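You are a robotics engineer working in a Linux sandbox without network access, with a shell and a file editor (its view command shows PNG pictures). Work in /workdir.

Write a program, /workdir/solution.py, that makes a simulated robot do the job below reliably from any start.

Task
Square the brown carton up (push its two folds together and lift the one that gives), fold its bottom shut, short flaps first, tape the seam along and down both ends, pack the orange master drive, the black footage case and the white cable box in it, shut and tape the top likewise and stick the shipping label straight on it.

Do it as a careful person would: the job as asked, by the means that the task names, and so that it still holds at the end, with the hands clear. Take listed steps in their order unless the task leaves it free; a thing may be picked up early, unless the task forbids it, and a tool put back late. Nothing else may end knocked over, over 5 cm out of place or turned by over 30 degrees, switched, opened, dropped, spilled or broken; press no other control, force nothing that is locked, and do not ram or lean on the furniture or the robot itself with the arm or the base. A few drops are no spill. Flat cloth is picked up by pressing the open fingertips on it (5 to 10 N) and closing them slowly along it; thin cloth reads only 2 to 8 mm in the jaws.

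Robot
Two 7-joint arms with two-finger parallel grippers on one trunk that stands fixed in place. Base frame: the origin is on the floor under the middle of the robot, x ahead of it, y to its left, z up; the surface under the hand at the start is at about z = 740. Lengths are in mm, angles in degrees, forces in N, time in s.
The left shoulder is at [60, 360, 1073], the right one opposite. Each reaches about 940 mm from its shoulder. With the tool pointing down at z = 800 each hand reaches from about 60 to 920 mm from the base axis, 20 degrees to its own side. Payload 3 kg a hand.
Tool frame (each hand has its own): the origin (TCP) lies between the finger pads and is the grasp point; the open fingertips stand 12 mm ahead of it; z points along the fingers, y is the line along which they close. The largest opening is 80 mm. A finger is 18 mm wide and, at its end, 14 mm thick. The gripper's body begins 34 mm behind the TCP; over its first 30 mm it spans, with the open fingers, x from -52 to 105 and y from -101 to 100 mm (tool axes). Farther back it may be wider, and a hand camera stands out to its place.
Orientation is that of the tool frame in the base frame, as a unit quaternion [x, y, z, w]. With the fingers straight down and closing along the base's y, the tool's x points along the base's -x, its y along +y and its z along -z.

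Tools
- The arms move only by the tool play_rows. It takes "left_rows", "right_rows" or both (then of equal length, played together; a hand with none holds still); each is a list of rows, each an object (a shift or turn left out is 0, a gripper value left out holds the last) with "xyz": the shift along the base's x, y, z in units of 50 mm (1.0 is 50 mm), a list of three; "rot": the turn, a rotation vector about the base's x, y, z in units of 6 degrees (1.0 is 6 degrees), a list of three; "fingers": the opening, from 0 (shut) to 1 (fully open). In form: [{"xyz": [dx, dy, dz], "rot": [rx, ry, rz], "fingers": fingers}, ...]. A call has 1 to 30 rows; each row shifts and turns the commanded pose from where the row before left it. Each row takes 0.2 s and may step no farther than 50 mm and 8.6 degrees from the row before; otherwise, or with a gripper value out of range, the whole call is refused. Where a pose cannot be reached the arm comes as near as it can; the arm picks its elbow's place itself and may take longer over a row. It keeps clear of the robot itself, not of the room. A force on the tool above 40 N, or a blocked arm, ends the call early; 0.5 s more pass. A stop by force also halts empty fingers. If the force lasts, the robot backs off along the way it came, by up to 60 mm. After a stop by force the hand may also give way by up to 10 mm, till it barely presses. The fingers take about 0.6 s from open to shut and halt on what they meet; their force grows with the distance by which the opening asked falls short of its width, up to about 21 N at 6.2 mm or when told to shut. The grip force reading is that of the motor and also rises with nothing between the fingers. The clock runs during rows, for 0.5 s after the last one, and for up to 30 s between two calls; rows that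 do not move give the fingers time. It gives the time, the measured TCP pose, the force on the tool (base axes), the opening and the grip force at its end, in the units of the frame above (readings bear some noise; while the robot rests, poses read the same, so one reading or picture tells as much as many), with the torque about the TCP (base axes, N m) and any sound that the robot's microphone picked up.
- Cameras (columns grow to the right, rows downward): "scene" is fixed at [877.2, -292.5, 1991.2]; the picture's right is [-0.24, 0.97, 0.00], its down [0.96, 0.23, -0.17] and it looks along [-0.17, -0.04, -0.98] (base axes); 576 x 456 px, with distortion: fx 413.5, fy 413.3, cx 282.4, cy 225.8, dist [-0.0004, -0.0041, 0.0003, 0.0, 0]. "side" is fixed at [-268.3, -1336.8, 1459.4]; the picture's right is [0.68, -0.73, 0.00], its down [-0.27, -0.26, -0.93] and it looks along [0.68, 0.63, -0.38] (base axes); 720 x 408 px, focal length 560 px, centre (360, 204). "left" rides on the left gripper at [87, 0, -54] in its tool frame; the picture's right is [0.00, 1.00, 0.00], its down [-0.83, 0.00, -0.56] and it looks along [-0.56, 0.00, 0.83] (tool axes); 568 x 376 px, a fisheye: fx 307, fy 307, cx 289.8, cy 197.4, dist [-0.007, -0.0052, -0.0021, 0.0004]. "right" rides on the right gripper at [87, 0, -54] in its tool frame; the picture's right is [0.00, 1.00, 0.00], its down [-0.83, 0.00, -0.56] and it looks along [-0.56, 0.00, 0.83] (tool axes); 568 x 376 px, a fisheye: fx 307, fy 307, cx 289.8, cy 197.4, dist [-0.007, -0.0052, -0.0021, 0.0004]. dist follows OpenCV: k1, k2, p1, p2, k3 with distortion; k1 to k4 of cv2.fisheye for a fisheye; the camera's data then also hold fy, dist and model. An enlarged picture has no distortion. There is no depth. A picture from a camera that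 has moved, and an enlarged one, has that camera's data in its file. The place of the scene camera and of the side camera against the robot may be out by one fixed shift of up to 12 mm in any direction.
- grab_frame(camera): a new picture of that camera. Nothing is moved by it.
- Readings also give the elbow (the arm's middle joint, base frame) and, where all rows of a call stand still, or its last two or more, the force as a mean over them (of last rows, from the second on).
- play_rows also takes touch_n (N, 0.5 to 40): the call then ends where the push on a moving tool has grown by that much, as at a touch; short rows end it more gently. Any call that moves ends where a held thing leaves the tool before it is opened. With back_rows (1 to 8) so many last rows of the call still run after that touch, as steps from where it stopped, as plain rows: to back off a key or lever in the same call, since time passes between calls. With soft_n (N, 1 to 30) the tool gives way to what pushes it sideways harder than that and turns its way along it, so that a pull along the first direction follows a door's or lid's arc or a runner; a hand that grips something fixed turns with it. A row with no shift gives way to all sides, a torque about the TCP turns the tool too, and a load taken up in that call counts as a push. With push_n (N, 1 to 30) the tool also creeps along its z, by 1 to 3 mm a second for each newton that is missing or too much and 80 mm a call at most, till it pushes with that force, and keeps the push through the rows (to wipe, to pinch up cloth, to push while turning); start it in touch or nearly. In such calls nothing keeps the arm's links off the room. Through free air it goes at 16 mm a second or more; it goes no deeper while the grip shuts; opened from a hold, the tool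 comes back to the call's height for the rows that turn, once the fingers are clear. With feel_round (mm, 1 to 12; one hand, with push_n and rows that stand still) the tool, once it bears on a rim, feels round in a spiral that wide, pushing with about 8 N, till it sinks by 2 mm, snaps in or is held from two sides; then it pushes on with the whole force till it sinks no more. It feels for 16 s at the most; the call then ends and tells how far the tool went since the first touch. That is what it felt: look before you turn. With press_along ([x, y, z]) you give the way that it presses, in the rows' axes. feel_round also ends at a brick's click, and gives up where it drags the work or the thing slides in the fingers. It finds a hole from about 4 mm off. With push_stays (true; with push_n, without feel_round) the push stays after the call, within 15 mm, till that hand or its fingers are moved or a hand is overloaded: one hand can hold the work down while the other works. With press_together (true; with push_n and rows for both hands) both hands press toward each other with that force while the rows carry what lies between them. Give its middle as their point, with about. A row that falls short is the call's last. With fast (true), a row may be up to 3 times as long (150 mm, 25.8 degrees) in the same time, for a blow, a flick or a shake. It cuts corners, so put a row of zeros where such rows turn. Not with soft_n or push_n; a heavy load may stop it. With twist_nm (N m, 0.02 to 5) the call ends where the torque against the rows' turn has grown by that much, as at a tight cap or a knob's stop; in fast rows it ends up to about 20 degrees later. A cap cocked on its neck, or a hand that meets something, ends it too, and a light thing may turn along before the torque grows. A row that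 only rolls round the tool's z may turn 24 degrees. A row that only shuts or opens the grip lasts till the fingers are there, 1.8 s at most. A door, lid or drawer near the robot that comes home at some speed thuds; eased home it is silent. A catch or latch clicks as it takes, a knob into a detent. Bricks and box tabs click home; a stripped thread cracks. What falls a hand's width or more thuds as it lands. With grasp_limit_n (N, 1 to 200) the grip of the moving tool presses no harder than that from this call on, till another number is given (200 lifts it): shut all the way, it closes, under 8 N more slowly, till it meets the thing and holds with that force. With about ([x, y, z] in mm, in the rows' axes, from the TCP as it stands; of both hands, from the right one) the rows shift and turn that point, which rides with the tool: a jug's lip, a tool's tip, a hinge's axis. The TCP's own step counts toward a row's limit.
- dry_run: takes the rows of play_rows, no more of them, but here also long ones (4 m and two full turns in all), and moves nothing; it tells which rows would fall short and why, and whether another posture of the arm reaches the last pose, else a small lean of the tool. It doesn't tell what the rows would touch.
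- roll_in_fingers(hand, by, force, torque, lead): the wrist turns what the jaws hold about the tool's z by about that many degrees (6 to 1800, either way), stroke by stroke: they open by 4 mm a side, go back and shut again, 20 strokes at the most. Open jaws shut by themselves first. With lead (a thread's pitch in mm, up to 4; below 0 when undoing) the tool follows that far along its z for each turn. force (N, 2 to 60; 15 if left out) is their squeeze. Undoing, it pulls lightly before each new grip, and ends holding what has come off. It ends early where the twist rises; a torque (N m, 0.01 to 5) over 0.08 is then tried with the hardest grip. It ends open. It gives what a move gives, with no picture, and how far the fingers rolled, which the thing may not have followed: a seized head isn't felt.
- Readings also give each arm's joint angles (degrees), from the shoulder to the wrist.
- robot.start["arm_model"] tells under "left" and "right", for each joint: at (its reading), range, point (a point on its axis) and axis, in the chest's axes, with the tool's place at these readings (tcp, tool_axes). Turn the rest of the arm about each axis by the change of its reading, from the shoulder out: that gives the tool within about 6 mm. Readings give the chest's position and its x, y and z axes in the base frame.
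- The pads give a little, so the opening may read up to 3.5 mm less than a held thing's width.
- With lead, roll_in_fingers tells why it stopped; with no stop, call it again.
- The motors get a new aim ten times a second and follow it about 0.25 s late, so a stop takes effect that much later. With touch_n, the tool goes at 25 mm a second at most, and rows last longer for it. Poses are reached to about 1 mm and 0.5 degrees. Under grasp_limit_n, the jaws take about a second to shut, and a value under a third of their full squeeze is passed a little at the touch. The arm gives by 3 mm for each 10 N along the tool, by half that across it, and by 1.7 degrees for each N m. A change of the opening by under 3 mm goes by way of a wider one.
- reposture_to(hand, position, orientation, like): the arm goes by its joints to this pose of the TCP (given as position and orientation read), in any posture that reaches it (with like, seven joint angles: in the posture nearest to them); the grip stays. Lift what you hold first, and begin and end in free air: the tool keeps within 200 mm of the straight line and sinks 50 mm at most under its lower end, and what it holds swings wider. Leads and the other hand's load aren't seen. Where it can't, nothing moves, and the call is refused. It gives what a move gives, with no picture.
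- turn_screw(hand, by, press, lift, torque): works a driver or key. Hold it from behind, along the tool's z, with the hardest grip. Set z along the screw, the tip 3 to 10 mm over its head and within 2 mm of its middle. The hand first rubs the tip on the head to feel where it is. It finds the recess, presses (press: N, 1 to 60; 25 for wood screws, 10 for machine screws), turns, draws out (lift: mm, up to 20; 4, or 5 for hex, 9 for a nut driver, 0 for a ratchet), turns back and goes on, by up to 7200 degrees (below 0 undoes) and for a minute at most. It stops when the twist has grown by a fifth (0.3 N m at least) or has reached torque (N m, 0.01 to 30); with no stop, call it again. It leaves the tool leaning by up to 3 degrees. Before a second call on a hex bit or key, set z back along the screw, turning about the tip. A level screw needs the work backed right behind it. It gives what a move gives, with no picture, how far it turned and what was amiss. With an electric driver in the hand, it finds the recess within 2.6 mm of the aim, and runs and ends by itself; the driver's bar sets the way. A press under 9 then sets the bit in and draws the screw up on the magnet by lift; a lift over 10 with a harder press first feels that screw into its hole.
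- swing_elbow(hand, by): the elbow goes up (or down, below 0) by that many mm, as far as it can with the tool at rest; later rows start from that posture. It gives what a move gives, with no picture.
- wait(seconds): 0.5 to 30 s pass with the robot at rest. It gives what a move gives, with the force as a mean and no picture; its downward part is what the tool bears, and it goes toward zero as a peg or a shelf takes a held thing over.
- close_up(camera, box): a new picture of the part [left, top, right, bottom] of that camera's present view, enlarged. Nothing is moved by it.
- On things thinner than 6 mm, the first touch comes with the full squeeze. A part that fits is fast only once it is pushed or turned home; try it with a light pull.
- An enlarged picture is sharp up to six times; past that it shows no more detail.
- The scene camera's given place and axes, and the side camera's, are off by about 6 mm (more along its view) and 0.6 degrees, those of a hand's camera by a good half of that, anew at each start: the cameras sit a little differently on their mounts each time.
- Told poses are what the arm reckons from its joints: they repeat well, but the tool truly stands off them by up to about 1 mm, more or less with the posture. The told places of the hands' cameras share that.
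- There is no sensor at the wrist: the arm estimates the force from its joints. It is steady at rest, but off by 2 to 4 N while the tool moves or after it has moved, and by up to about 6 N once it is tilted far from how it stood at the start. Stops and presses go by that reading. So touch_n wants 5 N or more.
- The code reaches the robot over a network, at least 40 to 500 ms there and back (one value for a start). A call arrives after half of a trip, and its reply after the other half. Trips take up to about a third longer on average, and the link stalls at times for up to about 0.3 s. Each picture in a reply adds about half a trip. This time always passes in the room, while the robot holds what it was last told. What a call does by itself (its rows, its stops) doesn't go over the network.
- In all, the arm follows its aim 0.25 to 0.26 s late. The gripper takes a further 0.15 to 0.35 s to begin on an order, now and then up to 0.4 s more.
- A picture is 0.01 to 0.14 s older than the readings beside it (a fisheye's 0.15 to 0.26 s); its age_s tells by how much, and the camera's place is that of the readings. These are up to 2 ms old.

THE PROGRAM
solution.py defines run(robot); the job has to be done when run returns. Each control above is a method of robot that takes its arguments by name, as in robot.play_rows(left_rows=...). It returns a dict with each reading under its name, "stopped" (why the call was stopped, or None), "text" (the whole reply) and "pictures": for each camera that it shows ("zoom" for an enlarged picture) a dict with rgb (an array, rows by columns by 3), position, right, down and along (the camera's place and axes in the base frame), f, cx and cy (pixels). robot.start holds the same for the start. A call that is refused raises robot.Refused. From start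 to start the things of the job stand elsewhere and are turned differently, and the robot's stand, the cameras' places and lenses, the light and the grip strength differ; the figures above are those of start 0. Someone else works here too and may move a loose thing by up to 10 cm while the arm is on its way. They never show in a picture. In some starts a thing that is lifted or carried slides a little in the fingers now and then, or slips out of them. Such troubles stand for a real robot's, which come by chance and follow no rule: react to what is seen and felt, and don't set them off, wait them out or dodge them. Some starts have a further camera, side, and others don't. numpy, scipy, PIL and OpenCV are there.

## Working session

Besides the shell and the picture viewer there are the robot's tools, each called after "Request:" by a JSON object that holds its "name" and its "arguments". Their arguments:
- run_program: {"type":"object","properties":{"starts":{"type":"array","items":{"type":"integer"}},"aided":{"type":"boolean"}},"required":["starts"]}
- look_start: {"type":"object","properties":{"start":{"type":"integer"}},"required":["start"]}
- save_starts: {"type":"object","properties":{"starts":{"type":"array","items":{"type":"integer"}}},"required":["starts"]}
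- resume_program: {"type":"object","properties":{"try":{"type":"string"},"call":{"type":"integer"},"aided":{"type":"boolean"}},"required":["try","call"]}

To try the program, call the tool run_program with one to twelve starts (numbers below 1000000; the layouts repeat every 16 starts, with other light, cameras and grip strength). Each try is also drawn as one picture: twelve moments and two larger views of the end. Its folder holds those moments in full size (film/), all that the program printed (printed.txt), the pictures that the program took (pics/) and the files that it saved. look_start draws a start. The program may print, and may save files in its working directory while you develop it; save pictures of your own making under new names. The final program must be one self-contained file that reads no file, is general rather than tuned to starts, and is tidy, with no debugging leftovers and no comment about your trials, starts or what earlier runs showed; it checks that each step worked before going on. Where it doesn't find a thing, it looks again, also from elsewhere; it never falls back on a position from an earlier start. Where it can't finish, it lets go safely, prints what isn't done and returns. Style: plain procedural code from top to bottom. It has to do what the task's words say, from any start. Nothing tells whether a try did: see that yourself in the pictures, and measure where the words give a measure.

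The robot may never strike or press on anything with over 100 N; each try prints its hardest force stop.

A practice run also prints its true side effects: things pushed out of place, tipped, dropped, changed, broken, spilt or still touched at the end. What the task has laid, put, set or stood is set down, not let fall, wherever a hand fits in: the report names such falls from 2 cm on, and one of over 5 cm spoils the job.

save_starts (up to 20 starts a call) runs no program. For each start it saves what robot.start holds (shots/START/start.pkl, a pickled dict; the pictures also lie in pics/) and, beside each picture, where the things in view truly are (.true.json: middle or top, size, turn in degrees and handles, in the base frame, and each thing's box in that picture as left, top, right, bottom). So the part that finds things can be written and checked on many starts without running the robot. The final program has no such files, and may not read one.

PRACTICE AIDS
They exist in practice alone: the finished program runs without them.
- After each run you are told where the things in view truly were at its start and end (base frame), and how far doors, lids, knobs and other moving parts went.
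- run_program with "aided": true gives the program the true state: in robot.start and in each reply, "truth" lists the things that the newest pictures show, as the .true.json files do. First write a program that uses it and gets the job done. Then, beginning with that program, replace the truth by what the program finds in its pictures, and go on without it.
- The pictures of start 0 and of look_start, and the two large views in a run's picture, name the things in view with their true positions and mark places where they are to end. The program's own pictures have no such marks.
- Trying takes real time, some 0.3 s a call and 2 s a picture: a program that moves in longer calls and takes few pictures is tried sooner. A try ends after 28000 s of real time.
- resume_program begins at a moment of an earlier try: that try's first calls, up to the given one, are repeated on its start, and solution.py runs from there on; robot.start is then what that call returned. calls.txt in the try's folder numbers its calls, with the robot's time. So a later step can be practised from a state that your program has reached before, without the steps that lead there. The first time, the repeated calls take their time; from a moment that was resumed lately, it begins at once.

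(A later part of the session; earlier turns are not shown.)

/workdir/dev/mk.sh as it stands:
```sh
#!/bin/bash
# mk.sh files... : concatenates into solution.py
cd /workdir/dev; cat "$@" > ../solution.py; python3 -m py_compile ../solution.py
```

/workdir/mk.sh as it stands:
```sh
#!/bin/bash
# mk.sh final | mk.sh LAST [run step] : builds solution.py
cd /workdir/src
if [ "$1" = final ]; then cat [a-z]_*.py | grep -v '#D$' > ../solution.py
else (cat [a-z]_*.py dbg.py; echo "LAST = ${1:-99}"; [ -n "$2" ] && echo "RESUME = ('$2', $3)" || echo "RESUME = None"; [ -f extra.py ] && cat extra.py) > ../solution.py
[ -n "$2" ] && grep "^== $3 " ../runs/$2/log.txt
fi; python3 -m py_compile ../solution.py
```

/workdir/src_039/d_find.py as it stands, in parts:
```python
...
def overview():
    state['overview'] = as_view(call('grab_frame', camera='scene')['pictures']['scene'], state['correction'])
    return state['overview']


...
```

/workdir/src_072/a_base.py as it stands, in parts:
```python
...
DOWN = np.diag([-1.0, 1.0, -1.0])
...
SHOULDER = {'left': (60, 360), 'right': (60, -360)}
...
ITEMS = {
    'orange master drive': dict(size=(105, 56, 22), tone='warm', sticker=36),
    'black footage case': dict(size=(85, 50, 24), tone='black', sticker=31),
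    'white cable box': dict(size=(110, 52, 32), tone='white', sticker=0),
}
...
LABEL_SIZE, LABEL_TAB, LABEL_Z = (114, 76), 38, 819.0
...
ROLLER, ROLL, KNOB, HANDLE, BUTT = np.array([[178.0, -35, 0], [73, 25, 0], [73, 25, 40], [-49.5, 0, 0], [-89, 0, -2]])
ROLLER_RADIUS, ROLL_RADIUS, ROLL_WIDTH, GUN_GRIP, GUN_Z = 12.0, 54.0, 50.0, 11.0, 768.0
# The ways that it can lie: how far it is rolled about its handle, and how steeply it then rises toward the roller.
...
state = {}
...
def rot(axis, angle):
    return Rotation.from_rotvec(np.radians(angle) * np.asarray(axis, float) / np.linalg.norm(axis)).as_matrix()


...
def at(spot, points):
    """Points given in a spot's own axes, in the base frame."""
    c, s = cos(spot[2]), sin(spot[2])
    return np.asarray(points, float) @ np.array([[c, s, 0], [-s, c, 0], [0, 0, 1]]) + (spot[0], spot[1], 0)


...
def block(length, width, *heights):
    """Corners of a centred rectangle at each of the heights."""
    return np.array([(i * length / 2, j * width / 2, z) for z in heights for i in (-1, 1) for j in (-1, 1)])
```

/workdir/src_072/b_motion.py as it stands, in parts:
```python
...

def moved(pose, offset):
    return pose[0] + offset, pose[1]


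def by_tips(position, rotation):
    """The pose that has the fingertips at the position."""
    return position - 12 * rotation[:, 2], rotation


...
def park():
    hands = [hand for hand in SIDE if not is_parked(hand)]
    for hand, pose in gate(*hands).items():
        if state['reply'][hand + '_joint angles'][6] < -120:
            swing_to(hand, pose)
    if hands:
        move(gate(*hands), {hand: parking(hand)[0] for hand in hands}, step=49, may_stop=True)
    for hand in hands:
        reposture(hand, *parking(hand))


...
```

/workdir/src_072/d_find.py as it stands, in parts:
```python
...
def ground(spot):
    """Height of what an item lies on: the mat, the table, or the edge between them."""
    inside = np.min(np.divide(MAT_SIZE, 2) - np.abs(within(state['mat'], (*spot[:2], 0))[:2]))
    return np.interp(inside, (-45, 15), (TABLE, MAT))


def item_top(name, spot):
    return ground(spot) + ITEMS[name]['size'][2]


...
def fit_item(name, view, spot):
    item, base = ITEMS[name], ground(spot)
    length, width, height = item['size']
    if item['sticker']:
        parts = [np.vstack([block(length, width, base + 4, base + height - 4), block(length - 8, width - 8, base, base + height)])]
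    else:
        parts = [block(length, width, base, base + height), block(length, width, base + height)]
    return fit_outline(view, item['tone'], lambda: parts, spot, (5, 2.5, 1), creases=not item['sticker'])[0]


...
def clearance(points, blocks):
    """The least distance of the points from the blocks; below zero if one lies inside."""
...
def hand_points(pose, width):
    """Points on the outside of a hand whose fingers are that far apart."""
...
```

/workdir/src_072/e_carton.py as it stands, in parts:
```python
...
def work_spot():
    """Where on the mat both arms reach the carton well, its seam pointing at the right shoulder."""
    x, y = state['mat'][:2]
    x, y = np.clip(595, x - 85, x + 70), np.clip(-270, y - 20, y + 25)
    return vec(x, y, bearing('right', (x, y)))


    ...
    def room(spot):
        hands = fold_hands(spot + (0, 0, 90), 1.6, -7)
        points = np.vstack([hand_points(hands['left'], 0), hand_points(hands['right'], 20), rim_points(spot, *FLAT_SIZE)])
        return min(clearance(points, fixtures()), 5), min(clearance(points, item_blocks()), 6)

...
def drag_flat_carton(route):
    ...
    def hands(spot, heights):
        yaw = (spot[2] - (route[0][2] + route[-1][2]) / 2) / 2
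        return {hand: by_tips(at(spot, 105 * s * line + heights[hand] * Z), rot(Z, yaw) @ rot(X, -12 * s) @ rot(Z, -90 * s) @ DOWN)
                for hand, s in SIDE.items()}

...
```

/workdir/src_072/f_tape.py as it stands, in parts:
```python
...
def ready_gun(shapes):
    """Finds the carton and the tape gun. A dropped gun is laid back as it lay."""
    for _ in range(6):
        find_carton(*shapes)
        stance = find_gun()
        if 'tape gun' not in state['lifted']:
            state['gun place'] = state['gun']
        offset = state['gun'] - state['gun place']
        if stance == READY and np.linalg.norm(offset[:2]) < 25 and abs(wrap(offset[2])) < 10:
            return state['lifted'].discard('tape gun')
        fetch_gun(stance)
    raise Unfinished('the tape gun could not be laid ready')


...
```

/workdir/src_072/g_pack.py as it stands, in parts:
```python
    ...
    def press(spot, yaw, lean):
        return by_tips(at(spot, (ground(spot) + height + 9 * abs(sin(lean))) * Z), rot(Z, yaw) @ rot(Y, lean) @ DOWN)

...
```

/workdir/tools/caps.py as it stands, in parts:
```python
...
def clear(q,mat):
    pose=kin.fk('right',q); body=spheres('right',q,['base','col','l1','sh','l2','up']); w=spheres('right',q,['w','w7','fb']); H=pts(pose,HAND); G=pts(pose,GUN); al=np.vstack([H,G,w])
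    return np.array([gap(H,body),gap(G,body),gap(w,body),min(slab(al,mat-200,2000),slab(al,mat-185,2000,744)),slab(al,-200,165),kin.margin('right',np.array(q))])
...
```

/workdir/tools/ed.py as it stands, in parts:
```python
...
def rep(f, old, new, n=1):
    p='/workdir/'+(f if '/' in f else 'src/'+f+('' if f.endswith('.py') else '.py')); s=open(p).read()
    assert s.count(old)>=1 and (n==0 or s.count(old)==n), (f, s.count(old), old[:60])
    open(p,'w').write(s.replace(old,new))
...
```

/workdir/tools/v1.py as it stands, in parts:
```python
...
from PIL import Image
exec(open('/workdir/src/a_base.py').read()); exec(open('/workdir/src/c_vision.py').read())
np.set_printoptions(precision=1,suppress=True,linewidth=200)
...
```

```bash
cd /workdir && cat src/g_pack.py src/h_label.py src/z_run.py
```

```text
# ---------------------------------------------------------------- packing

def holding(spot, top):
    """The left hand's pose on an item whose top is at that height. Its lean keeps the wrist above the carton's flaps."""
    return pose_at(spot, (10, 0, top - 1), rot(Y, 6) @ DOWN)


def item_grasp(name, spot, blocks):
    """The room that the better of the two grasps across an item's width leaves the hand, and that grasp."""
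    _, width, height = ITEMS[name]['size']
    poses = [holding((*spot[:2], yaw), ground(spot) + height)
             for yaw in wrap(spot[2] + 60, 180) - 60 + np.array([0, 180, -180]) if -165 < yaw < 65]
    return max(((min(clearance(hand_points(pose, width + 18), blocks), 15), pose) for pose in poses), key=lambda way: way[0])


def check_item(name):
    """Raises unless the left hand's camera shows the item at its spot, or a second search has borne that spot out."""
    spot = state['items'][name]
    match = likeness(name, look('left'), spot, item_top(name, spot), 10)
    dbg(f'   hand sees {match:.2f}')  #D
    if match < 0.56 and not near(spot, state['doubted'], 4, 4):
        state['doubted'] = spot
        raise Unfinished(f'the {name} is not where it was found')


def hover(name, pose, width):
    """Takes the left hand to just above the pose, and checks that the item is still there."""
    move(gate('left'), step=49, grip=width)
    swing_to('left', moved(pose, 260 * Z))
    go('left', moved(pose, 65 * Z), moved(pose, 60 * Z))
    check_item(name)


def overhead(pose):
    """The upright hand above the pose, high enough to carry an item over the flaps."""
    return vec(*pose[0][:2], CARRY_Z), pose[1] @ rot(Y, -4)


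def carry_item(name, start, *way):
    """Picks an item up, takes it along the way and sets it down by feel at the way's end."""
    _, width, height = ITEMS[name]['size']
    hover(name, start, width + 18)
    go('left', start, step=10)
    grasp('left', name, width, width + 12)
    state['lifted'].add(name)
    go('left', overhead(start), way[0], step=30, turn=6)
    note('over', 'l', q=True)  #D
    call('swing_elbow', hand='left', by=150)
    note('swung', 'l', q=True)  #D
    check_unmoved('carton')
    go('left', *way[1:-1], moved(way[-1], 14 * Z), step=9)
    note('low', 'l', q=True)  #D
    touch('left', (TABLE + height - 3 - measured('left')[0][2]) * Z)
    note('down', 'l')  #D
    fingers(width + 12, 'left')
    del state['held']['left']
    shift('left', 30 * Z, step=8)
    go('left', *way[-2::-1], step=15)


def drag_item(name, end, blocks):
    """Presses on an item with the shut fingers and slides it to the end spot."""
    start, height = state['items'][name], ITEMS[name]['size'][2]

    def press(spot, yaw, lean):
        return by_tips(at(spot, (ground(spot) + height + 9 * abs(sin(lean))) * Z), rot(Z, yaw) @ rot(Y, lean) @ DOWN)

    yaw, lean = max(((yaw, lean) for lean in (0, -12, 20, 35) for yaw in (0, -30, 30, -60, -90, 60, -120, -150)),
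                    key=lambda how: min(15, *(clearance(hand_points(press(spot, *how), 0), blocks) for spot in np.linspace(start, end, 3))))
    dbg('drag', name, start, end, yaw, lean)  #D
    first = press(start, yaw, lean)
    hover(name, first, 0)
    go('left', moved(first, 7 * Z), step=12)
    go('left', moved(first, -3.5 * Z), step=1)
    go('left', *(moved(press(spot, yaw, lean), -3.5 * Z) for spot in np.linspace(start, end, 5)), step=8)
    note('dragged', 'l')  #D
    shift('left', 200 * Z)


def move_item_aside(name, keep_off, standing=()):
    """Takes an item to the nearest place that is off the blocks and leaves room to grasp it; drags it if it is hemmed in."""
    start, (length, width, _) = state['items'][name], ITEMS[name]['size']
    blocks = obstacles(name) + list(standing)
    free, pose = item_grasp(name, start, blocks)

    def release(end):
        return moved(pose, vec(*(end - start)[:2], ground(end) - ground(start)))

    def room(end):
        rim = rim_points(end, length, width)
        if not on_table(rim - 15 * X).all() or np.linalg.norm(end[:2] - SHOULDER['left']) > 720:
            return -999
        at_end = min(item_grasp(name, end, blocks + keep_off)[0], clearance(rim, blocks + keep_off) - 5, 18)
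        if free > 4:
            return min(at_end, clearance(hand_points(release(end), width + 18), blocks))
        on_the_way = min(clearance(rim_points(spot, length, width), blocks) for spot in np.linspace(start, end, 5)[1:])
        return at_end + 3 * min(item_grasp(name, end, blocks)[0] - 10, on_the_way, 5) - 20 * max(ground(end) - ground(start), 0)

    end = max((start + (distance * cos(angle), distance * sin(angle), 0)
               for distance in range(25, 400 if free > 4 else 180, 20) for angle in range(0, 360, 20)), key=room)
    dbg('spot', name, start, end, round(free), round(room(end)))  #D
    require(room(end) > -30, f'there is no room for the {name}')
    if free > 4:
        carry_item(name, pose, overhead(release(end)), release(end))
    else:
        drag_item(name, end, blocks)
    state['items'][name] = end


def items_on(blocks):
    return [name for name, spot in state['items'].items() if clearance(rim_points(spot, *ITEMS[name]['size'][:2]), blocks) < 3]


def carton_block(spot):
    return spot, 2 * (HALF_LONG + CARD), 2 * (HALF_SHORT + CARD), ON_BOTTOM + LONG_CREASE + FLAP


def packing_spot():
    """The spot on the mat, nearest to the work spot, where the left hand reaches the carton's floor."""
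    def merit(spot):
        room = clearance(rim_points(*carton_block(spot)[:3]), fixtures())
        return min(room, 40) - 3 * max(np.linalg.norm(spot[:2] - SHOULDER['left']) - 735, 0) - np.linalg.norm(spot - work_spot()) / 20

    return max((vec(*at(state['mat'], (x, y, 0))[:2], 32) for x in range(-75, 70, 5) for y in range(-30, 120, 5)), key=merit)


def stack_base():
    return MAT + CARD + sum(item['size'][2] for name, item in ITEMS.items() if name not in state['items'])


def way_in(name):
    """The left hand's poses from above the carton down to the item's place on the stack."""
    spot = lengthwise()
    release = holding((*at(spot, -12 * Y)[:2], spot[2] - 90), stack_base() + ITEMS[name]['size'][2])
    entry = overhead(moved(release, rot(Z, spot[2]) @ (0, -5, 0)))
    return entry, moved(entry, -130 * Z), release


def is_packed(name):
    """Looks into the carton: the orange item shows by its colour, the others as more grey and less orange than before."""
    go('left', way_in(name)[0], step=49, may_stop=True)
    floor = [(x, y, MAT + 30) for x in range(-118, 119, 2) for y in range(-84, 85, 2)]
    colours = sample(look('left'), 'saturated', at(state['carton'], floor))
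    colours -= np.median(colours)
    orange, grey = 4 * np.sum(colours > 0.33), 4 * np.sum(colours < -0.17)
    dbg('   inside', orange, grey - orange - state['greyness'])  #D
    packed = orange > 1200 if ITEMS[name]['tone'] == 'warm' else grey - orange > state['greyness'] + 2000
    if packed:
        state['greyness'] = grey - orange
        del state['items'][name]
    return packed


def pack_item(name):
    """Stacks an item in the middle of the carton, where the short flaps swing clear of it."""
    target = packing_spot()
    if 'carry' in state['begun']:
        find_carton(standing_shape(ON_BOTTOM))
        move(gate('left'), {'left': moved(way_in(name)[0], 60 * Z)}, step=49, may_stop=True)
        if is_packed(name):
            return
    for _ in range(7):
        find_carton(standing_shape(ON_BOTTOM))
        find_label()
        find_items()
        spot = lengthwise()
        arrived = near(spot, target, 10, 8)
        route = [carton_block(step) for step in np.linspace(spot, target, 1 if arrived else 4)]
        free, pose = item_grasp(name, state['items'][name], obstacles(name) + route[-1:])
        in_the_way = ([] if arrived else items_on(route)) + ([] if free > 4 else [name])
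        if in_the_way:
            move_item_aside(in_the_way[0], route, route[:1])
        elif not arrived:
            slide_carton(ON_BOTTOM, target)
        else:
            state['begun'].add('carry')
            carry_item(name, pose, *way_in(name))
            return require(is_packed(name), f'the {name} does not show in the carton')
    raise Unfinished(f'there is no room to grasp the {name}')

# ---------------------------------------------------------------- labelling

LABEL_GRIP = rot(Y, -90) @ rot(Z, -90) @ DOWN


def label_pose(spot, x, y, z, pitch, in_hand=(-4, 0, 0)):
    """The left hand's pose that has the label's near edge at (x, y, z) of the spot and the label pitched down ahead."""
    axes = rot(Y, pitch) @ rot(Z, -in_hand[2])
    return pose_at(spot, vec(x, y, z) - axes @ (*in_hand[:2], 0), axes @ LABEL_GRIP)


def carry_label(*poses, **options):
    """Paper is too thin for the hand to feel surely, so a stop for its loss is passed over, and a look decides."""
    for pose in poses:
        require(any(go('left', pose, may_stop=True, **options) for _ in range(4)), 'the left hand was stopped')


def held_label_shape(droop):
    """The label in the fingers: its tab is held flat, and the rest hangs from it by the angle."""
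    length, width = LABEL_SIZE
    crease, rest = (LABEL_TAB - length / 2) * X, length - LABEL_TAB
    return [crease + (block(rest, width, 0) + rest / 2 * X) @ rot(Y, droop).T, crease + block(LABEL_TAB, width, 0) - LABEL_TAB / 2 * X]


def take_label():
    """Pinches the label's free end and peels it off the feeder. Gives the spot of its near edge in the fingers."""
    find_label()
    spot, edge = state['label'], -LABEL_SIZE[0] / 2
    move(gate('left'), step=49, grip=24)
    reposture('left', label_pose(spot, edge - 40, 0, LABEL_Z + 170, 45), (29, 35, -1, 111, -109, 21, 41))
    go('left', label_pose(spot, edge - 35, 0, LABEL_Z + 14, 45), step=25)
    go('left', label_pose(spot, edge - 10, 0, LABEL_Z + 9, 45), label_pose(spot, edge + 8, 0, LABEL_Z + 9, 45), step=5)
    note('under', 'l', q=True)  #D
    go('left', label_pose(spot, edge + LABEL_TAB * (1 - cos(45)), 0, LABEL_Z + LABEL_TAB * sin(45), 45), step=3, grip=14)
    grasp('left', 'label', 1, 24)
    dbg_label()  #D
    carry_label(label_pose(spot, edge - 40, 0, LABEL_Z + 75, 45), label_pose(spot, edge - 105, 0, LABEL_Z + 115, 30), step=8)
    note('peeled', 'l', q=True)  #D
    position, rotation = measured('left')
    axes = rotation @ LABEL_GRIP.T
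    view = look_closer(look(), position + 53 * axes[:, 0], 110)
    view = dict(view, position=(view['position'] - position) @ axes, axes=axes.T @ view['axes'])
    guesses = [(53 * cos(yaw), 53 * sin(yaw), yaw, droop) for yaw in range(-20, 21, 4) for droop in (10, 20, 30)]
    seen, contrast = fit_outline(view, 'bright', held_label_shape, guesses, (4, 1.5))
    dbg('in hand', seen, contrast); dbg_label()  #D
    require(contrast > 0.15, 'the label is not in the hand')
    return (*at(seen, edge * X)[:2], seen[2])


def lay_label(spot, top):
    """Lays the label on the spot, far end first, and pins that end with the right hand while the left one lets go."""
    in_hand, far, rest = take_label(), LABEL_SIZE[0] / 2, LABEL_SIZE[0] - LABEL_TAB

    def held(slope, pitch, back=0, up=0):
        """The label's far end on the carton, its tab pitched and the rest sloping by these angles."""
        return label_pose(spot, far - rest * cos(slope) - LABEL_TAB * cos(pitch) - back, 0,
                          top + rest * sin(slope) + LABEL_TAB * sin(pitch) + up, pitch, in_hand)

    carry_label(held(45, 30, up=50), step=20)
    check_unmoved('carton')
    carry_label(held(45, 30, up=8), step=20)
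    carry_label(held(45, 30), held(30, 37), held(15, 44), held(0, 50), step=3, turn=2)
    note('laid', 'l', q=True); dbg_label()  #D
    pin = pose_at(spot, *by_tips(vec(far - 14, -15, top + 7), rot(Y, 10) @ rot(X, 45) @ rot(Z, -90) @ DOWN))
    move(gate('right'), {'right': moved(pin, vec(0, -80, 80))}, {'right': moved(pin, 15 * Z)}, grip=0)
    go('right', moved(pin, -3 * Z), step=3)
    note('tacked'); dbg_label()  #D
    carry_label(held(0, 50), grip=9)
    del state['held']['left']
    carry_label(held(0, 50, 20, 20), step=2)
    note('released'); dbg_label()  #D
    shift('left', vec(-20, 70, 100), may_stop=True)
    shift('right', 70 * Z)
    move(gate('left'), step=49, may_stop=True)


def press_label(spot, top):
    """Presses the label down with the right hand's fingertips, from end to end."""
    def dab(x, height):
        return pose_at(spot, *by_tips(vec(x, 0, top + height), DOWN))

    places = np.linspace(1, -1, 7) * (LABEL_SIZE[0] / 2 - 12)
    go('right', dab(places[0], 50), dab(places[0], 12), grip=30)
    go('right', *(dab(x, height) for x in places for height in (8, -3.5, -3.5, -3.5, 8)), step=4)
    shift('right', 150 * Z)


def stick_label():
    """Sticks the label lengthwise on one top flap, with the carton where the left wrist passes the right shoulder."""
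    def place():
        return vec(*at(lengthwise(), 43 * Y)[:2], lengthwise()[2])

    shut, top = standing_shape(ON_BOTTOM, 90, 90), ON_BOTTOM + LONG_CREASE + CARD / 2
    find_carton(shut)
    if state['carton'][0] < 535:
        shove_carton(ON_BOTTOM, vec(min(state['mat'][0] + 55, 590), min(work_spot()[1], -280), 0))
        find_carton(shut)
    lay_label(place(), top)
    press_label(place(), top)
    find_carton(shut)
    view = look_closer(look(), at(place(), top * Z), 100)
    match, turn = max((likeness('label', view, place() + (0, 0, turn), top, 30), turn) for turn in range(-20, 21))
    dbg('label match', round(match, 2), turn); dbg_label()  #D
    require(match > 0.5 and abs(turn) < 6, 'the label is not straight on the carton')

# ---------------------------------------------------------------- the job

def look_round():
    """Finds the mat and calibrates the overview. The right hand's camera stands in for a scene camera that looks from the side."""
    state['overview'] = 'scene' if state['robot'].start['pictures']['scene']['along'][2] < -sin(55) else 'right'
    park()
    find_mat()
    calibrate()
    park()
    find_mat()


STEPS = [
    ('look round', look_round),
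    ('square the carton up', square_up),
    ('stand the carton bottom up', stand_bottom_up),
    ('fold the bottom shut', fold_shut, ON_FLAPS),
    ('tape the bottom', tape_seam, ON_FLAPS),
    ('turn the carton over', turn_over),
    *((f'pack the {name}', pack_item, name) for name in ITEMS),
    ('fold the top shut', fold_shut, ON_BOTTOM),
    ('tape the top', tape_seam, ON_BOTTOM),
    ('stick the label on', stick_label),
]


def succeeds(name, step, *arguments):
    try:
        step(*arguments)
    except (Unfinished, state['robot'].Refused) as trouble:
        print(f'An attempt to {name} failed: {trouble}')
        dbg_crash('RETRY')  #D
        return False
    except Exception:  #D
        dbg_crash('CRASH')  #D
        raise  #D
    return True


def run(robot):
    state.update(robot=robot, reply=robot.start, heard='', correction=np.zeros(6), items=dict.fromkeys(ITEMS),
                 views={}, seen={}, prints={}, held={}, lifted=set(), doubted=np.zeros(3), greyness=0)
    state['aim'] = {hand: measured(hand) for hand in SIDE}
    for number, step in enumerate(STEPS):
        if not dbg_step(number, step[0]): continue  #D
        failures, state['begun'], state['tried'] = 0, set(), []
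        while not succeeds(*step):
            failures += 1
            if not succeeds('let go', let_go) or failures == 6:
                print('Not done: ' + '; '.join(name for name, *_ in STEPS[number:]))
                return
    print('Done: the carton is packed, taped and labelled.')
```

```bash
cd /workdir && ls runs/072_start154 runs/072_start154/film | head -60; tail -25 runs/072_start154/calls.txt | cut -c1-200; grep -l "leant" runs/0[5-7]*/log.txt; grep -h "leant" runs/0[5-7]*/log.txt | sort | uniq -c | sort -rn | head -20
```

```text
runs/072_start154:
calls.txt
film
film.png
fit131.jpg
fit150.jpg
fit151.jpg
fit172.jpg
fit173.jpg
fit189.jpg
fit190.jpg
fit191.jpg
fit210.jpg
fit211.jpg
fit232.jpg
fit233.jpg
fit249.jpg
fit250.jpg
fit251.jpg
fit252.jpg
log.txt
pics
printed.txt
side136.jpg
side139.jpg
side159.jpg
side162.jpg
side196.jpg
side199.jpg
side219.jpg
side222.jpg
solution.py
state4.pkl
state5.pkl

runs/072_start154/film:
00_296s.png
01_331s.png
02_346s.png
03_393s.png
04_407s.png
05_454s.png
06_478s.png
07_509s.png
08_539s.png
09_569s.png
10_601s.png
11_621s.png
228 563.6 s play_rows
229 567.0 s play_rows
230 568.8 s reposture_to
231 569.0 s grab_frame
232 569.3 s close_up
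233 572.0 s close_up
234 578.2 s play_rows
235 580.4 s reposture_to
236 582.3 s play_rows
237 588.2 s play_rows
238 590.0 s play_rows
239 593.1 s play_rows
240 595.0 s reposture_to
241 597.9 s play_rows
242 601.4 s play_rows
243 602.7 s play_rows
244 605.4 s play_rows
245 607.6 s play_rows
246 610.9 s play_rows
247 612.1 s reposture_to
248 612.3 s grab_frame
249 612.6 s close_up
250 615.4 s close_up
251 619.3 s close_up
252 621.1 s close_up
runs/063_start109/log.txt
runs/065_start139/log.txt
runs/065_start145/log.txt
runs/066_start151/log.txt
runs/070_start154/log.txt
runs/071_start154/log.txt
runs/072_start154/log.txt
      1    [543] extra {'the right upper arm leant on something, up to 7 N': ''}
      1    [468] extra {'the right forearm leant on something, up to 7 N': '', 'heard': 'thud'}
      1    [467] extra {'the right forearm leant on something, up to 7 N': ''}
      1    [466] extra {'the right forearm leant on something, up to 8 N': ''}
      1    [465] extra {'the right forearm leant on something, up to 8 N': ''}
      1    [457] extra {'the right upper arm leant on something, up to 9 N': ''}
      1    [243] extra {'the right forearm leant on something, up to 6 N': ''}
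      1    [242] extra {'the right forearm leant on something, up to 8 N': ''}
      1    [187] extra {'the right forearm leant on something, up to 12 N': ''}
      1    [186] extra {'the right forearm leant on something, up to 19 N': ''}
      1    [185] extra {'the right forearm leant on something, up to 41 N': ''}
      1    [184] extra {'the right forearm leant on something, up to 7 N': ''}
      1    [151] extra {'the right forearm leant on something, up to 13 N': ''}
      1    [150] extra {'the right forearm leant on something, up to 15 N': ''}
      1    [149] extra {'the right forearm leant on something, up to 15 N': ''}
      1    [144] extra {'the right forearm leant on something, up to 7 N': ''}
      1    [144] extra {'the right forearm leant on something, up to 5 N': ''}
      1    [144] extra {'the right forearm leant on something, up to 46 N': ''}
      1    [143] extra {'the right forearm leant on something, up to 7 N': ''}
      1    [143] extra {'the right forearm leant on something, up to 39 N': ''}
```

```bash
cd /workdir && for r in 063_start109 065_start139 065_start145 066_start151 070_start154 071_start154; do echo "--- $r"; grep -B4 -A2 "leant" runs/$r/log.txt | grep -v FLIP | cut -c1-170 | head -24; done
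```

```text
--- 063_start109
[449] free |r 515,-321,1022 F1,-2,-4 o22 bb90 bt90 fb90 ft90 lt93 rb90 rt92 rw88 rip3
[451] mid |r 476,-336,1034 d-1,1,4 e0.9 F2,-0,5 o22 bb90 bt90 fb90 ft90 lt93 rb90 rt92 rw88 rip7
[453] side |l 434,-268,864 d0,0,7 F-1,5,13 o76 q30,45,29,101,-41,17,16 |r 476,-336,1034 d-1,1,4 F1,-1,5 o22 q20,26,-47,120,61,130,11 bb90 bt90 ft90 lb90 lt93 rt92 rip7
[455] top reach 168.9 |r 354,-384,1034 d0,3,3 e0.8 F2,-2,6 o22 q19,11,-53,137,42,124,4 bb90 bt90 ft90 lb90 lt93 rt92 rip13
   [457] extra {'the right upper arm leant on something, up to 9 N': ''}
[457] near |l 434,-269,864 d0,-1,7 F0,3,11 o76 q30,45,29,101,-41,17,16 |r 168,-457,845 d-0,3,0 F0,-1,-4 o23 q-14,38,-36,144,23,102,-118 bb90 bt90 ft90 lb90 lt93 rt92 rip1
[458] down 7 34  |r 175,-455,844 d7,5,1 F-6,-4,-3 o23 bb90 bt90 ft90 lb90 lt93 rt92 rip13
--
[461] cut 45 wall -13.1 |r 252,-427,949 F0,-1,-5 o23 bb90 bt90 ft90 lb90 lt93 rt92 
[462] cut 38 wall -13.1 |r 271,-420,959 d2,0,0 F-1,-2,-3 o23 bb90 bt90 ft90 lb90 lt93 rt92 
   [463] extra {'heard': 'snap'}
[463] cut 30 wall -13.1 |r 292,-412,970 e0.8 F-5,-5,1 o23 bb90 bt90 ft90 lb90 lt93 rt92 
   [465] extra {'the right forearm leant on something, up to 8 N': ''}
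rips 0 snaps 1
   [466] extra {'the right forearm leant on something, up to 8 N': ''}
   [467] extra {'the right forearm leant on something, up to 7 N': ''}
   [467-468] SHIFTED red tape gun by -7,-91,-244 to 494,-649,773 yaw 29.0 tilt 0
   [468] extra {'the right forearm leant on something, up to 7 N': '', 'heard': 'thud'}
   [469] STOP stopped in row 1 (right hand): the held thing left the tool; the commanded pose is now the measured one
RETRY [469] Unfinished('stopped in row 1 (right hand): the held thing left the tool; the commanded pose is now the measured one') require:116 < move:171 < go:177 < put_ba
--
[535] free |r 516,-320,1022 F1,-1,-4 o22 bb90 bt90 fb90 ft90 lb90 lt93 rb90 rt92 rw88 rip3
[537] mid |r 476,-336,1035 d-1,-0,5 F2,-1,6 o22 bb90 bt90 fb90 ft90 lb90 lt93 rb90 rt92 rw88 rip7
[539] side |l 434,-267,864 d-0,0,8 F-2,4,11 o76 q31,44,28,101,-40,16,16 |r 476,-336,1035 d-1,-0,5 F-0,-2,5 o22 q21,25,-47,120,61,129,12 bb90 bt90 ft90 lb90 lt93 rb90 rt92
--- 065_start139
   [127-142] SHIFTED red tape gun by 173,276,-310 to 738,-376,792 yaw -127.0 tilt 90
   [143-144] SHIFTED red tape gun by 12,-5,27 to 750,-381,819 yaw -134.0 tilt 91
   [144-145] SHIFTED red tape gun by -3,3,1 to 747,-378,820 yaw -131.0 tilt 92
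[145] grasp |r 703,-427,822 F1,1,6 o55 fb53 lb90 rb92 rw88 
   [149] extra {'the right forearm leant on something, up to 15 N': ''}
[149] set |r 531,-574,821 d1,-0,2 F-0,2,-3 o54 q-45,49,41,106,-68,100,108 fb63 lb90 rb92 rw88 
   [149-150] SHIFTED red tape gun by 17,-9,-26 to 531,-648,791 yaw 108.0 tilt 33
   [150] extra {'the right forearm leant on something, up to 15 N': ''}
   [150-151] SHIFTED red tape gun by 6,9,-18 to 537,-639,773 yaw 116.0 tilt 0
   [151] extra {'the right forearm leant on something, up to 13 N': ''}
[156] gun 0/0:571,-669,116 c0.33 -90/21:573,-685,119 c0.23 90/7:574,-675,118 c0.20 
fetch (0, 0) 0 0 12
--- 065_start145
fetch (-90, 21) 180 45 -7
   [163-178] SHIFTED red tape gun by 212,241,-313 to 776,-376,789 yaw -138.0 tilt 90
   [179-180] SHIFTED red tape gun by 8,-4,25 to 784,-380,814 yaw -143.0 tilt 90
[181] grasp |r 729,-418,821 F-3,3,-3 o55 bb53 fb53 lb91 rb91 rw88 
   [184] extra {'the right forearm leant on something, up to 7 N': ''}
   [185] extra {'the right forearm leant on something, up to 41 N': ''}
   [185] STOP stopped in row 11 (right hand): the arm was blocked (forearm on something outside); the commanded pose is now the measur
[185] set |r 479,-539,830 F4,-4,-3 o55 q-32,34,27,120,-57,87,109 bb53 fb90 lb91 rb91 
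   [185-186] SHIFTED red tape gun by 17,-14,-34 to 480,-619,794 yaw 113.0 tilt 37
   [186] extra {'the right forearm leant on something, up to 19 N': ''}
   [186-187] SHIFTED red tape gun by 7,10,-21 to 487,-609,773 yaw 119.0 tilt 0
   [187] extra {'the right forearm leant on something, up to 12 N': ''}
[192] gun 0/0:521,-637,120 c0.30 -90/21:522,-636,118 c0.24 90/7:526,-640,119 c0.21 
fetch (0, 0) 0 0 12
--- 066_start151
[139] carton 583.8,-270.3,12.6,2.1 c0.26,0.27 yaw 13.0 
[140] gun -90/21:849,-333,208 c0.30 90/7:859,-325,210 c0.23 -90/-50:850,-328,212 c0.22 
fetch (-90, 21) (-45.0, 0) 76,-10,-7 z-0.1,-0.3,-0.9 turn -163 -2
   [127-142] SHIFTED red tape gun by 249,316,-313 to 813,-350,789 yaw -151.0 tilt 90
   [144] extra {'the right forearm leant on something, up to 5 N': ''}
[145] grasp |r 786,-359,830 F-1,-4,2 o58 bb53 fb57 rb93 rw88 
[149] set |r 589,-655,819 F0,2,-3 o56 q-43,62,6,62,24,104,-52 fb53 lb93 rb93 
--- 070_start154
   [140-141] SHIFTED red tape gun by -1,-2,-53 to 611,-605,888 yaw -131.0 tilt 113
[141] on |r 660,-577,1019 e0.8 F0,-0,-1 o22 bb48 fb49 lb93 rb93 rw88 
   [141-142] SHIFTED red tape gun by 133,148,-59 to 744,-457,829 yaw -132.0 tilt 155
   [142-143] SHIFTED red tape gun by 16,14,-52 to 760,-443,777 yaw -133.0 tilt 176
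   [143] extra {'the right forearm leant on something, up to 39 N': ''}
[143] laid |r 871,-348,789 d5,-2,18 e3.4 F-1,-1,6 o22 bb48 fb76 rb93 rw88 
   [143-144] SHIFTED red tape gun by 8,2,-6 to 768,-441,771 yaw -132.0 tilt 175
   [144] extra {'the right forearm leant on something, up to 46 N': ''}
   [144] STOP stopped in row 1 (right hand): the arm was blocked (forearm on something outside); the commanded pose is now the measure
RETRY [144] Unfinished('stopped in row 1 (right hand): the arm was blocked (forearm on something outside); the commanded pose is now the measured one') require:119 < move
--- 071_start154
   [140-141] SHIFTED red tape gun by 0,-1,-52 to 603,-653,889 yaw -132.0 tilt 112
[141] on |r 650,-626,1021 F-0,-0,-0 o22 bb48 fb49 lb93 rb93 rw88 
   [141-142] SHIFTED red tape gun by 127,144,-54 to 730,-509,835 yaw -132.0 tilt 152
   [142-143] SHIFTED red tape gun by 16,16,-62 to 746,-493,773 yaw -132.0 tilt 179
   [143] extra {'the right forearm leant on something, up to 7 N': ''}
[143] laid |r 856,-396,774 d-1,0,3 F0,-0,2 o22 fb57 rb93 rw88 
   [144] extra {'the right forearm leant on something, up to 7 N': ''}
[150] carton 583.1,-270.4,14.3,3.2 c0.24,0.24 yaw 14.0 
[151] gun 180/0:786,-475,228 c0.28 180/0:864,-388,49 c0.17 90/7:795,-464,228 c0.15 
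```

View /workdir/runs/072_start154/film/10_601s.png

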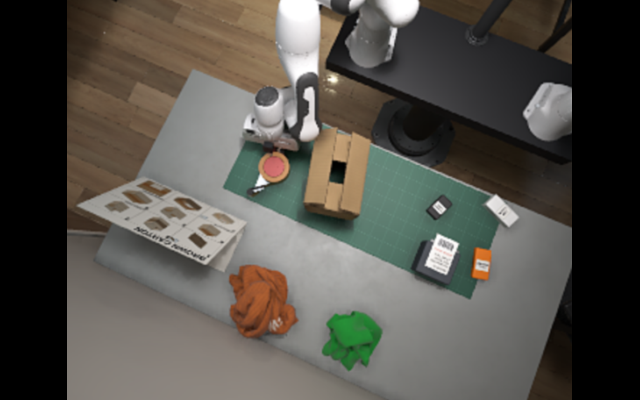

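```bash
cd /workdir && ./mk.sh final && awk 'length>130{print FILENAME":"FNR": "length": "$0}' solution.py; python3 tools/unused.py; wc -l solution.py; cat tools/ed.py
```

```text
solution.py:240: 131:     """The pose and posture that steps begin with: out of sight, or high above the work if the hand's camera gives the overview."""
solution.py:264: 133:     state['held'][hand] = dict(pose=state['aim'][hand], posture=state['reply'][hand + '_joint angles'], width=width, release=release)
solution.py:402: 134:     return hull[:, None] + edges[:, None] * np.linspace(0.06, 0.94, 24)[:, None], edges[:, ::-1] * (1, -1) / lengths[:, None], lengths
solution.py:663: 131:         parts = [np.vstack([block(length, width, base + 4, base + height - 4), block(length - 8, width - 8, base, base + height)])]
solution.py:858: 131:         return {hand: by_tips(at(spot, 105 * s * line + heights[hand] * Z), rot(Z, yaw) @ rot(X, -12 * s) @ rot(Z, -90 * s) @ DOWN)
solution.py:1394: 140:                     key=lambda how: min(15, *(clearance(hand_points(press(spot, *how), 0), blocks) for spot in np.linspace(start, end, 3))))
solution.py:1444: 134:         return min(room, 40) - 3 * max(np.linalg.norm(spot[:2] - SHOULDER['left']) - 735, 0) - np.linalg.norm(spot - work_spot()) / 20
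solution.py:1523: 135:     return [crease + (block(rest, width, 0) + rest / 2 * X) @ rot(Y, droop).T, crease + block(LABEL_TAB, width, 0) - LABEL_TAB / 2 * X]
solution.py:1602: 131:     """Finds the mat and calibrates the overview. The right hand's camera stands in for a scene camera that looks from the side."""
global ROLL_WIDTH
undefined set()
long 240 131
long 264 133
long 402 134
long 663 131
long 858 131
long 1394 140
long 1444 134
long 1523 135
long 1602 131
1645 solution.py
"""from ed import *: rep(file, old, new) / span(file, start, end, new)"""
def rep(f, old, new, n=1):
    p='/workdir/'+(f if '/' in f else 'src/'+f+('' if f.endswith('.py') else '.py')); s=open(p).read()
    assert s.count(old)>=1 and (n==0 or s.count(old)==n), (f, s.count(old), old[:60])
    open(p,'w').write(s.replace(old,new))
def span(f, start, end, new):
    p='/workdir/'+(f if '/' in f else 'src/'+f+('' if f.endswith('.py') else '.py')); s=open(p).read()
    a=s.index(start); b=s.index(end,a+1) if end else len(s)
    open(p,'w').write(s[:a]+new+s[b:])
```

```bash
cd /workdir && cat > /tmp/e1.py <<'EOF'
from ed import *
rep('b_motion', '''"""The pose and posture that steps begin with: out of sight, or high above the work if the hand's camera gives the overview."""''',
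 '''"""The pose and posture between steps: out of sight, or high above the work if the hand's camera gives the overview."""''')
rep('b_motion', '''    state['held'][hand] = dict(pose=state['aim'][hand], posture=state['reply'][hand + '_joint angles'], width=width, release=release)''',
'''    state['held'][hand] = dict(pose=state['aim'][hand], posture=posture(hand), width=width, release=release)''')
rep('b_motion', '''        if state['reply'][hand + '_joint angles'][6] < -120:''', '''        if posture(hand)[6] < -120:''')
rep('b_motion', '''def moved(pose, offset):''', '''def posture(hand):
    return state['reply'][hand + '_joint angles']


def moved(pose, offset):''')
rep('c_vision', '''    return hull[:, None] + edges[:, None] * np.linspace(0.06, 0.94, 24)[:, None], edges[:, ::-1] * (1, -1) / lengths[:, None], lengths''',
'''    points = hull[:, None] + edges[:, None] * np.linspace(0.06, 0.94, 24)[:, None]
    return points, edges[:, ::-1] * (1, -1) / lengths[:, None], lengths''')
rep('d_find', '''        parts = [np.vstack([block(length, width, base + 4, base + height - 4), block(length - 8, width - 8, base, base + height)])]
    else:
        parts = [block(length, width, base, base + height), block(length, width, base + height)]''',
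'''        parts = [np.vstack([block(length, width, base + 4, top - 4), block(length - 8, width - 8, base, top)])]
    else:
        parts = [block(length, width, base, top), block(length, width, top)]''')
rep('d_find', '''    item, base = ITEMS[name], ground(spot)
    length, width, height = item['size']''', '''    item, base, top = ITEMS[name], ground(spot), item_top(name, spot)
    length, width, _ = item['size']''')
rep('e_carton', '''        yaw = (spot[2] - (route[0][2] + route[-1][2]) / 2) / 2
        return {hand: by_tips(at(spot, 105 * s * line + heights[hand] * Z), rot(Z, yaw) @ rot(X, -12 * s) @ rot(Z, -90 * s) @ DOWN)''',
'''        turn = rot(Z, (spot[2] - (route[0][2] + route[-1][2]) / 2) / 2)
        return {hand: by_tips(at(spot, 105 * s * line + heights[hand] * Z), turn @ rot(X, -12 * s) @ rot(Z, -90 * s) @ DOWN)''')
rep('g_pack', '''    yaw, lean = max(((yaw, lean) for lean in (0, -12, 20, 35) for yaw in (0, -30, 30, -60, -90, 60, -120, -150)),
                    key=lambda how: min(15, *(clearance(hand_points(press(spot, *how), 0), blocks) for spot in np.linspace(start, end, 3))))''',
'''    def room(angles):
        return min(15, *(clearance(hand_points(press(spot, *angles), 0), blocks) for spot in np.linspace(start, end, 3)))

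    yaw, lean = max(((yaw, lean) for lean in (0, -12, 20, 35) for yaw in (0, -30, 30, -60, -90, 60, -120, -150)), key=room)''')
rep('g_pack', '''        return min(room, 40) - 3 * max(np.linalg.norm(spot[:2] - SHOULDER['left']) - 735, 0) - np.linalg.norm(spot - work_spot()) / 20''',
'''        stretch = max(np.linalg.norm(spot[:2] - SHOULDER['left']) - 735, 0)
        return min(room, 40) - 3 * stretch - np.linalg.norm(spot - work_spot()) / 20''')
rep('h_label', '''    return [crease + (block(rest, width, 0) + rest / 2 * X) @ rot(Y, droop).T, crease + block(LABEL_TAB, width, 0) - LABEL_TAB / 2 * X]''',
'''    return [crease + (block(rest, width, 0) + rest / 2 * X) @ rot(Y, droop).T,
            crease + block(LABEL_TAB, width, 0) - LABEL_TAB / 2 * X]''')
rep('a_base', '''ROLLER_RADIUS, ROLL_RADIUS, ROLL_WIDTH, GUN_GRIP, GUN_Z = 12.0, 54.0, 50.0, 11.0, 768.0''', '''ROLLER_RADIUS, ROLL_RADIUS, GUN_GRIP, GUN_Z = 12.0, 54.0, 11.0, 768.0''')
rep('f_tape', '''            return state['lifted'].discard('tape gun')''', '''            state['tried'].clear()
            return state['lifted'].discard('tape gun')''')
EOF
PYTHONPATH=tools:$PYTHONPATH python3 /tmp/e1.py && grep -n ROLL_WIDTH src/*.py; ./mk.sh final && python3 tools/unused.py; ./mk.sh 99 && cat src/dbg.py | head -110 && timeout 500 python3 tools/mock.py "[0,5]" "[1,6]" 2>&1 | tail -20
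```

```text
undefined set()
long 1612 131


# ================= development aids
import pickle, os, time
np.set_printoptions(precision=1, suppress=True, linewidth=220)
D = {'truth': {}, 'fresh': set(), 'base': 0, 'n': 0, 'fits': 0, 't0': time.time()}
def fm(v, n=0): return ','.join(f'{x:.{n}f}' for x in v)
def dbg(*a):
    with open('log.txt', 'a') as f: print(*a, file=f)
def dbg_reply(control, r):
    D['n'] += 1
    if r.get('truth'):
        D['fresh'] = {t['name'] for t in r['truth']}
        for t in r['truth']:
            D['truth'][t['name']] = t
            if 'carton' not in t['name'] and 'centre' in t:
                was = D.setdefault('was', {}).setdefault(t['name'], (t['centre'], D['n'])); d = np.subtract(t['centre'], was[0])
                inhand = any(np.linalg.norm(np.subtract(r.get(h + '_position', state['reply'][h + '_position']), t['centre'])) < 70 for h in state['held'])
                if np.linalg.norm(d) > 3.5 and not inhand: dbg(f"   [{was[1]}-{D['n']}] SHIFTED {t['name']} by {fm(d)} to {fm(t['centre'])} yaw {t.get('yaw')} tilt {t.get('tilt')}")
                D['was'][t['name']] = (t['centre'] if np.linalg.norm(d) > 3.5 else was[0], D['n'])
    for h in SIDE:
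        q = r.get(h + '_joint angles'); flip = q is not None and abs(q[2]) > 85
        if flip and not D.get('flip' + h): dbg(f"   [{D['n']}] FLIP {h} q{fm(q)} at {fm(r[h + '_position'])}")
        if q is not None: D['flip' + h] = flip
    extra = {k: v for k, v in r.items() if not k.startswith(('left_', 'right_', 'chest', 'left joints', 'right joints', 'stop', 'hardest press')) and k not in ('text', 'time', 'truth', 'pictures') and not (k == 'heard' and not v.replace('rip', '').strip(', '))}
    if extra and control not in ('grab_frame', 'close_up'): dbg(f"   [{D['n']}] extra", str(extra)[:230])
    if r.get('stopped') and 'changed by as much' not in r['stopped']: dbg(f"   [{D['n']}] STOP", r['stopped'][:120])
def tstr():
    T = D['truth']
    s = ' '.join(''.join(w[0] for w in n.split()[2:4]) + f"{T[n]['now']:.0f}" for n in sorted(D['fresh']) if 'now' in T[n] and 'carton' in n and abs(T[n]['now']) > 2.5 and n.split()[2:] not in (['back', 'wall'], ['left', 'wall']))
    return s
def note(tag, hands='lr', q=False):
    r = state['reply']; out = f"[{D['n']}] {tag}"
    for h in hands:
        h = {'l': 'left', 'r': 'right'}[h]
        p, R = measured(h); e = Rotation.from_matrix(R @ state['aim'][h][1].T).magnitude() * 57.3; d = p - state['aim'][h][0]
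        out += f" |{h[0]} {fm(p)}" + (f" d{fm(d)}" if np.abs(d).max() > 1.5 else '') + (f" e{e:.1f}" if e > .8 else '') + f" F{fm(force(h))}" + (f" o{opening(h):.0f}" if 0.5 < opening(h) < 79 else '')
        if q: out += ' q' + fm(r[h + '_joint angles'])
    n = state['heard'].count('rip')
    dbg(out, tstr(), f'rip{n}' if n and 'right' in state['held'] else '')
def dbg_fit(view, shape, v, c):
    im = np.ascontiguousarray(view['rgb'][..., ::-1])
    for p in shape(*v[3:]): cv2.polylines(im, [(cv2.convexHull(project(view, at(v, p)).astype(np.float32)) * 16).astype(np.int32)], True, (255, 255, 0), 1, cv2.LINE_AA, 4)
    cv2.putText(im, f"{D['n']} {c:.2f}", (5, 25), 0, .8, (255, 0, 255), 2)
    cv2.imwrite(f"fit{D['n']:03d}.jpg", im); D['view'] = view
def true_carton():
    T = D['truth']; F = D['fresh']
    for a, b in (('brown carton', 'brown carton back wall'), ('brown carton left wall', 'brown carton right wall')):
        if a in F and b in F: return (np.array(T[a]['centre']) + T[b]['centre']) / 2
def dbg_carton(view, shape, fit, cs):
    t = true_carton(); T = D['truth']; dbg_fit(view, shape, fit, max(cs))
    s = f" err {fm(fit[:2] - t[:2], 1)} z{t[2]:.0f}" if t is not None else ''
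    if 'brown carton' in D['fresh']: s += f" yaw {T['brown carton']['yaw']}"
    for n in ITEMS:
        if n in D['fresh'] and n not in state['items']: s += f" {n[:2]}:{fm(within(fit, T[n]['centre']))}/{wrap(T[n]['yaw'] - fit[2], 180):.0f}"
    dbg(f"[{D['n']}] carton {fm(fit, 1)} c{fm(cs, 2)}" + s, tstr())
def dbg_bared(n):
    if n > 3: dbg(f"   [{D['n']}] bared", n)
def dbg_item(name, spot, c):
    t = D['truth'].get(name) if name in D['fresh'] else None
    dbg(f"   {name[:5]} {fm(spot)} c{c:.2f}" + (f" err {fm(spot[:2] - t['centre'][:2], 1)},{wrap(spot[2] - t['yaw'] - 90, 180):.0f}" if t else ''))
def dbg_step(number, name):
    if RESUME and not D.get('resumed'):
        if number < RESUME[1]: return False
        saved, n = pickle.load(open(f'/workdir/runs/{RESUME[0]}/state{number}.pkl', 'rb'))
        state.update({k: v for k, v in saved.items() if k != 'lifted' or isinstance(v, set)}); D['n'] = n; D['resumed'] = True; state.setdefault('overview', 'scene')
    if number > LAST + 1: return False
    pickle.dump(({k: v for k, v in state.items() if k != 'robot'}, D['n']), open(f'state{number}.pkl', 'wb'))
    dbg(f"== {number} {name} [call {D['n']}] t={state['reply'].get('time')} real={time.time() - D['t0']:.0f}")
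    return number <= LAST
def dbg_crash(tag):
    import traceback, sys
    dbg(f"{tag} [{D['n']}]", repr(sys.exc_info()[1])[:200], ' < '.join(f'{f.name}:{f.lineno}' for f in traceback.extract_tb(sys.exc_info()[2])[::-1]))
    note('then', q=True); call('grab_frame', camera='side' if 'side' in state['robot'].start.get('pictures', {'side': 0}) else 'scene')
def dbg_label():
    call('close_up', camera='side', box=[200, 60, 520, 300]) if 'side' in D.setdefault('cams', state['robot'].start.get('pictures', {})) else call('grab_frame', camera='scene')
    t = D['truth'].get('shipping label')
    if t and 'shipping label' in D['fresh']: dbg('   label', {k: v for k, v in t.items() if k not in ('name', 'box', 'size', 'boxes')}, 'in carton', within(lengthwise(), t['centre']), round(wrap(t['yaw'] + 90 - lengthwise()[2], 180), 1))
def dbg_low(tag, value, usual):
    if value < usual: dbg(f"   [{D['n']}] LOW {tag} {value:.2f}")
def dbg_true(name):
    t = D['truth'].get(name) if name in D['fresh'] else None
    return f"true {fm(t['centre'])} yaw {t.get('yaw')} tilt {t.get('tilt')}" if t else ''
def dbg_side():
    if 'side' in D.setdefault('cams', state['robot'].start.get('pictures', {})) or RESUME:
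        try: v = look('side'); cv2.imwrite(f"side{D['n']:03d}.jpg", look_closer(v, vec(620, -450, 880), 300)['rgb'][..., ::-1])
        except state['robot'].Refused: pass
DETAIL = False
def dbg_gun(say=True):
    if not DETAIL: return ''
    if say: look('right')
    t = D['truth'].get('red tape gun')
    if 'red tape gun' not in D['fresh']: return ''
    p, R = measured('right'); c, h = ((np.array(v) - p) @ R @ DOWN for v in (t['centre'], t['handles'][0]))
    s = f"g{fm(c)} a{np.degrees(np.arctan2(*(c - h)[1::-1])) - 10.3:.0f},{np.degrees(np.arctan2(*(c - h)[2::-2])):.0f}"
    if say: dbg('  ', s)
    return s
def dbg_roller(stages, options, gun_pose, spot, top, reach):
    for st in stages:
        n = len(state['heard']); x, z, lean = st[:3]
        go('right', gun_pose(*st), **options); r = state['reply']
        p, R = measured('right'); g = within(spot, p + R @ DOWN.T @ reach) - top * Z
        if options['step'] < 20 or st is stages[-1]:
            dbg(f"[{D['n']}] {x - np.sign(x) * 123.6 * (abs(x) > 90):.0f},{z},{lean} d{g[0] - x:.1f},{g[2] - z:.1f} F{fm((force('right') @ rot(Z, spot[2]))[::2])} T{(vec(*r['right_wrist_torque']) @ rot(Z, spot[2]))[1]:.2f} o{opening('right'):.1f}", dbg_gun(False), 'b' + fm(within(spot, D['truth']['brown carton']['centre'])[:1]) if 'brown carton' in D['fresh'] else '', state['heard'][n:])
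0 work [ 595.  -222.    14.5] pack [ 567. -172.   32.] 735
Done: the carton is packed, taped and labelled.
   close {'1 open_carton:906 l feeder': 4, '1 open_carton:907 l feeder': 4, '1 open_carton:909 l feeder': 6}
5 work [ 595.  -240.    12.6] pack [ 545. -190.   32.] 733
Done: the carton is packed, taped and labelled.
   close {'1 open_carton:906 l feeder': 3, '1 open_carton:907 l feeder': 3, '1 open_carton:909 l feeder': 5}
sim time 132
```

```bash
cd /workdir && sed -i 's|"""Finds the mat and calibrates the overview. The right hand.s camera stands in for a scene camera that looks from the side."""|"""Finds the mat and calibrates the overview: the scene camera if it looks from above, else the right hand'"'"'s."""|' src/z_run.py && ./mk.sh final && python3 tools/unused.py; ./mk.sh 99
```

```text
undefined set()
```

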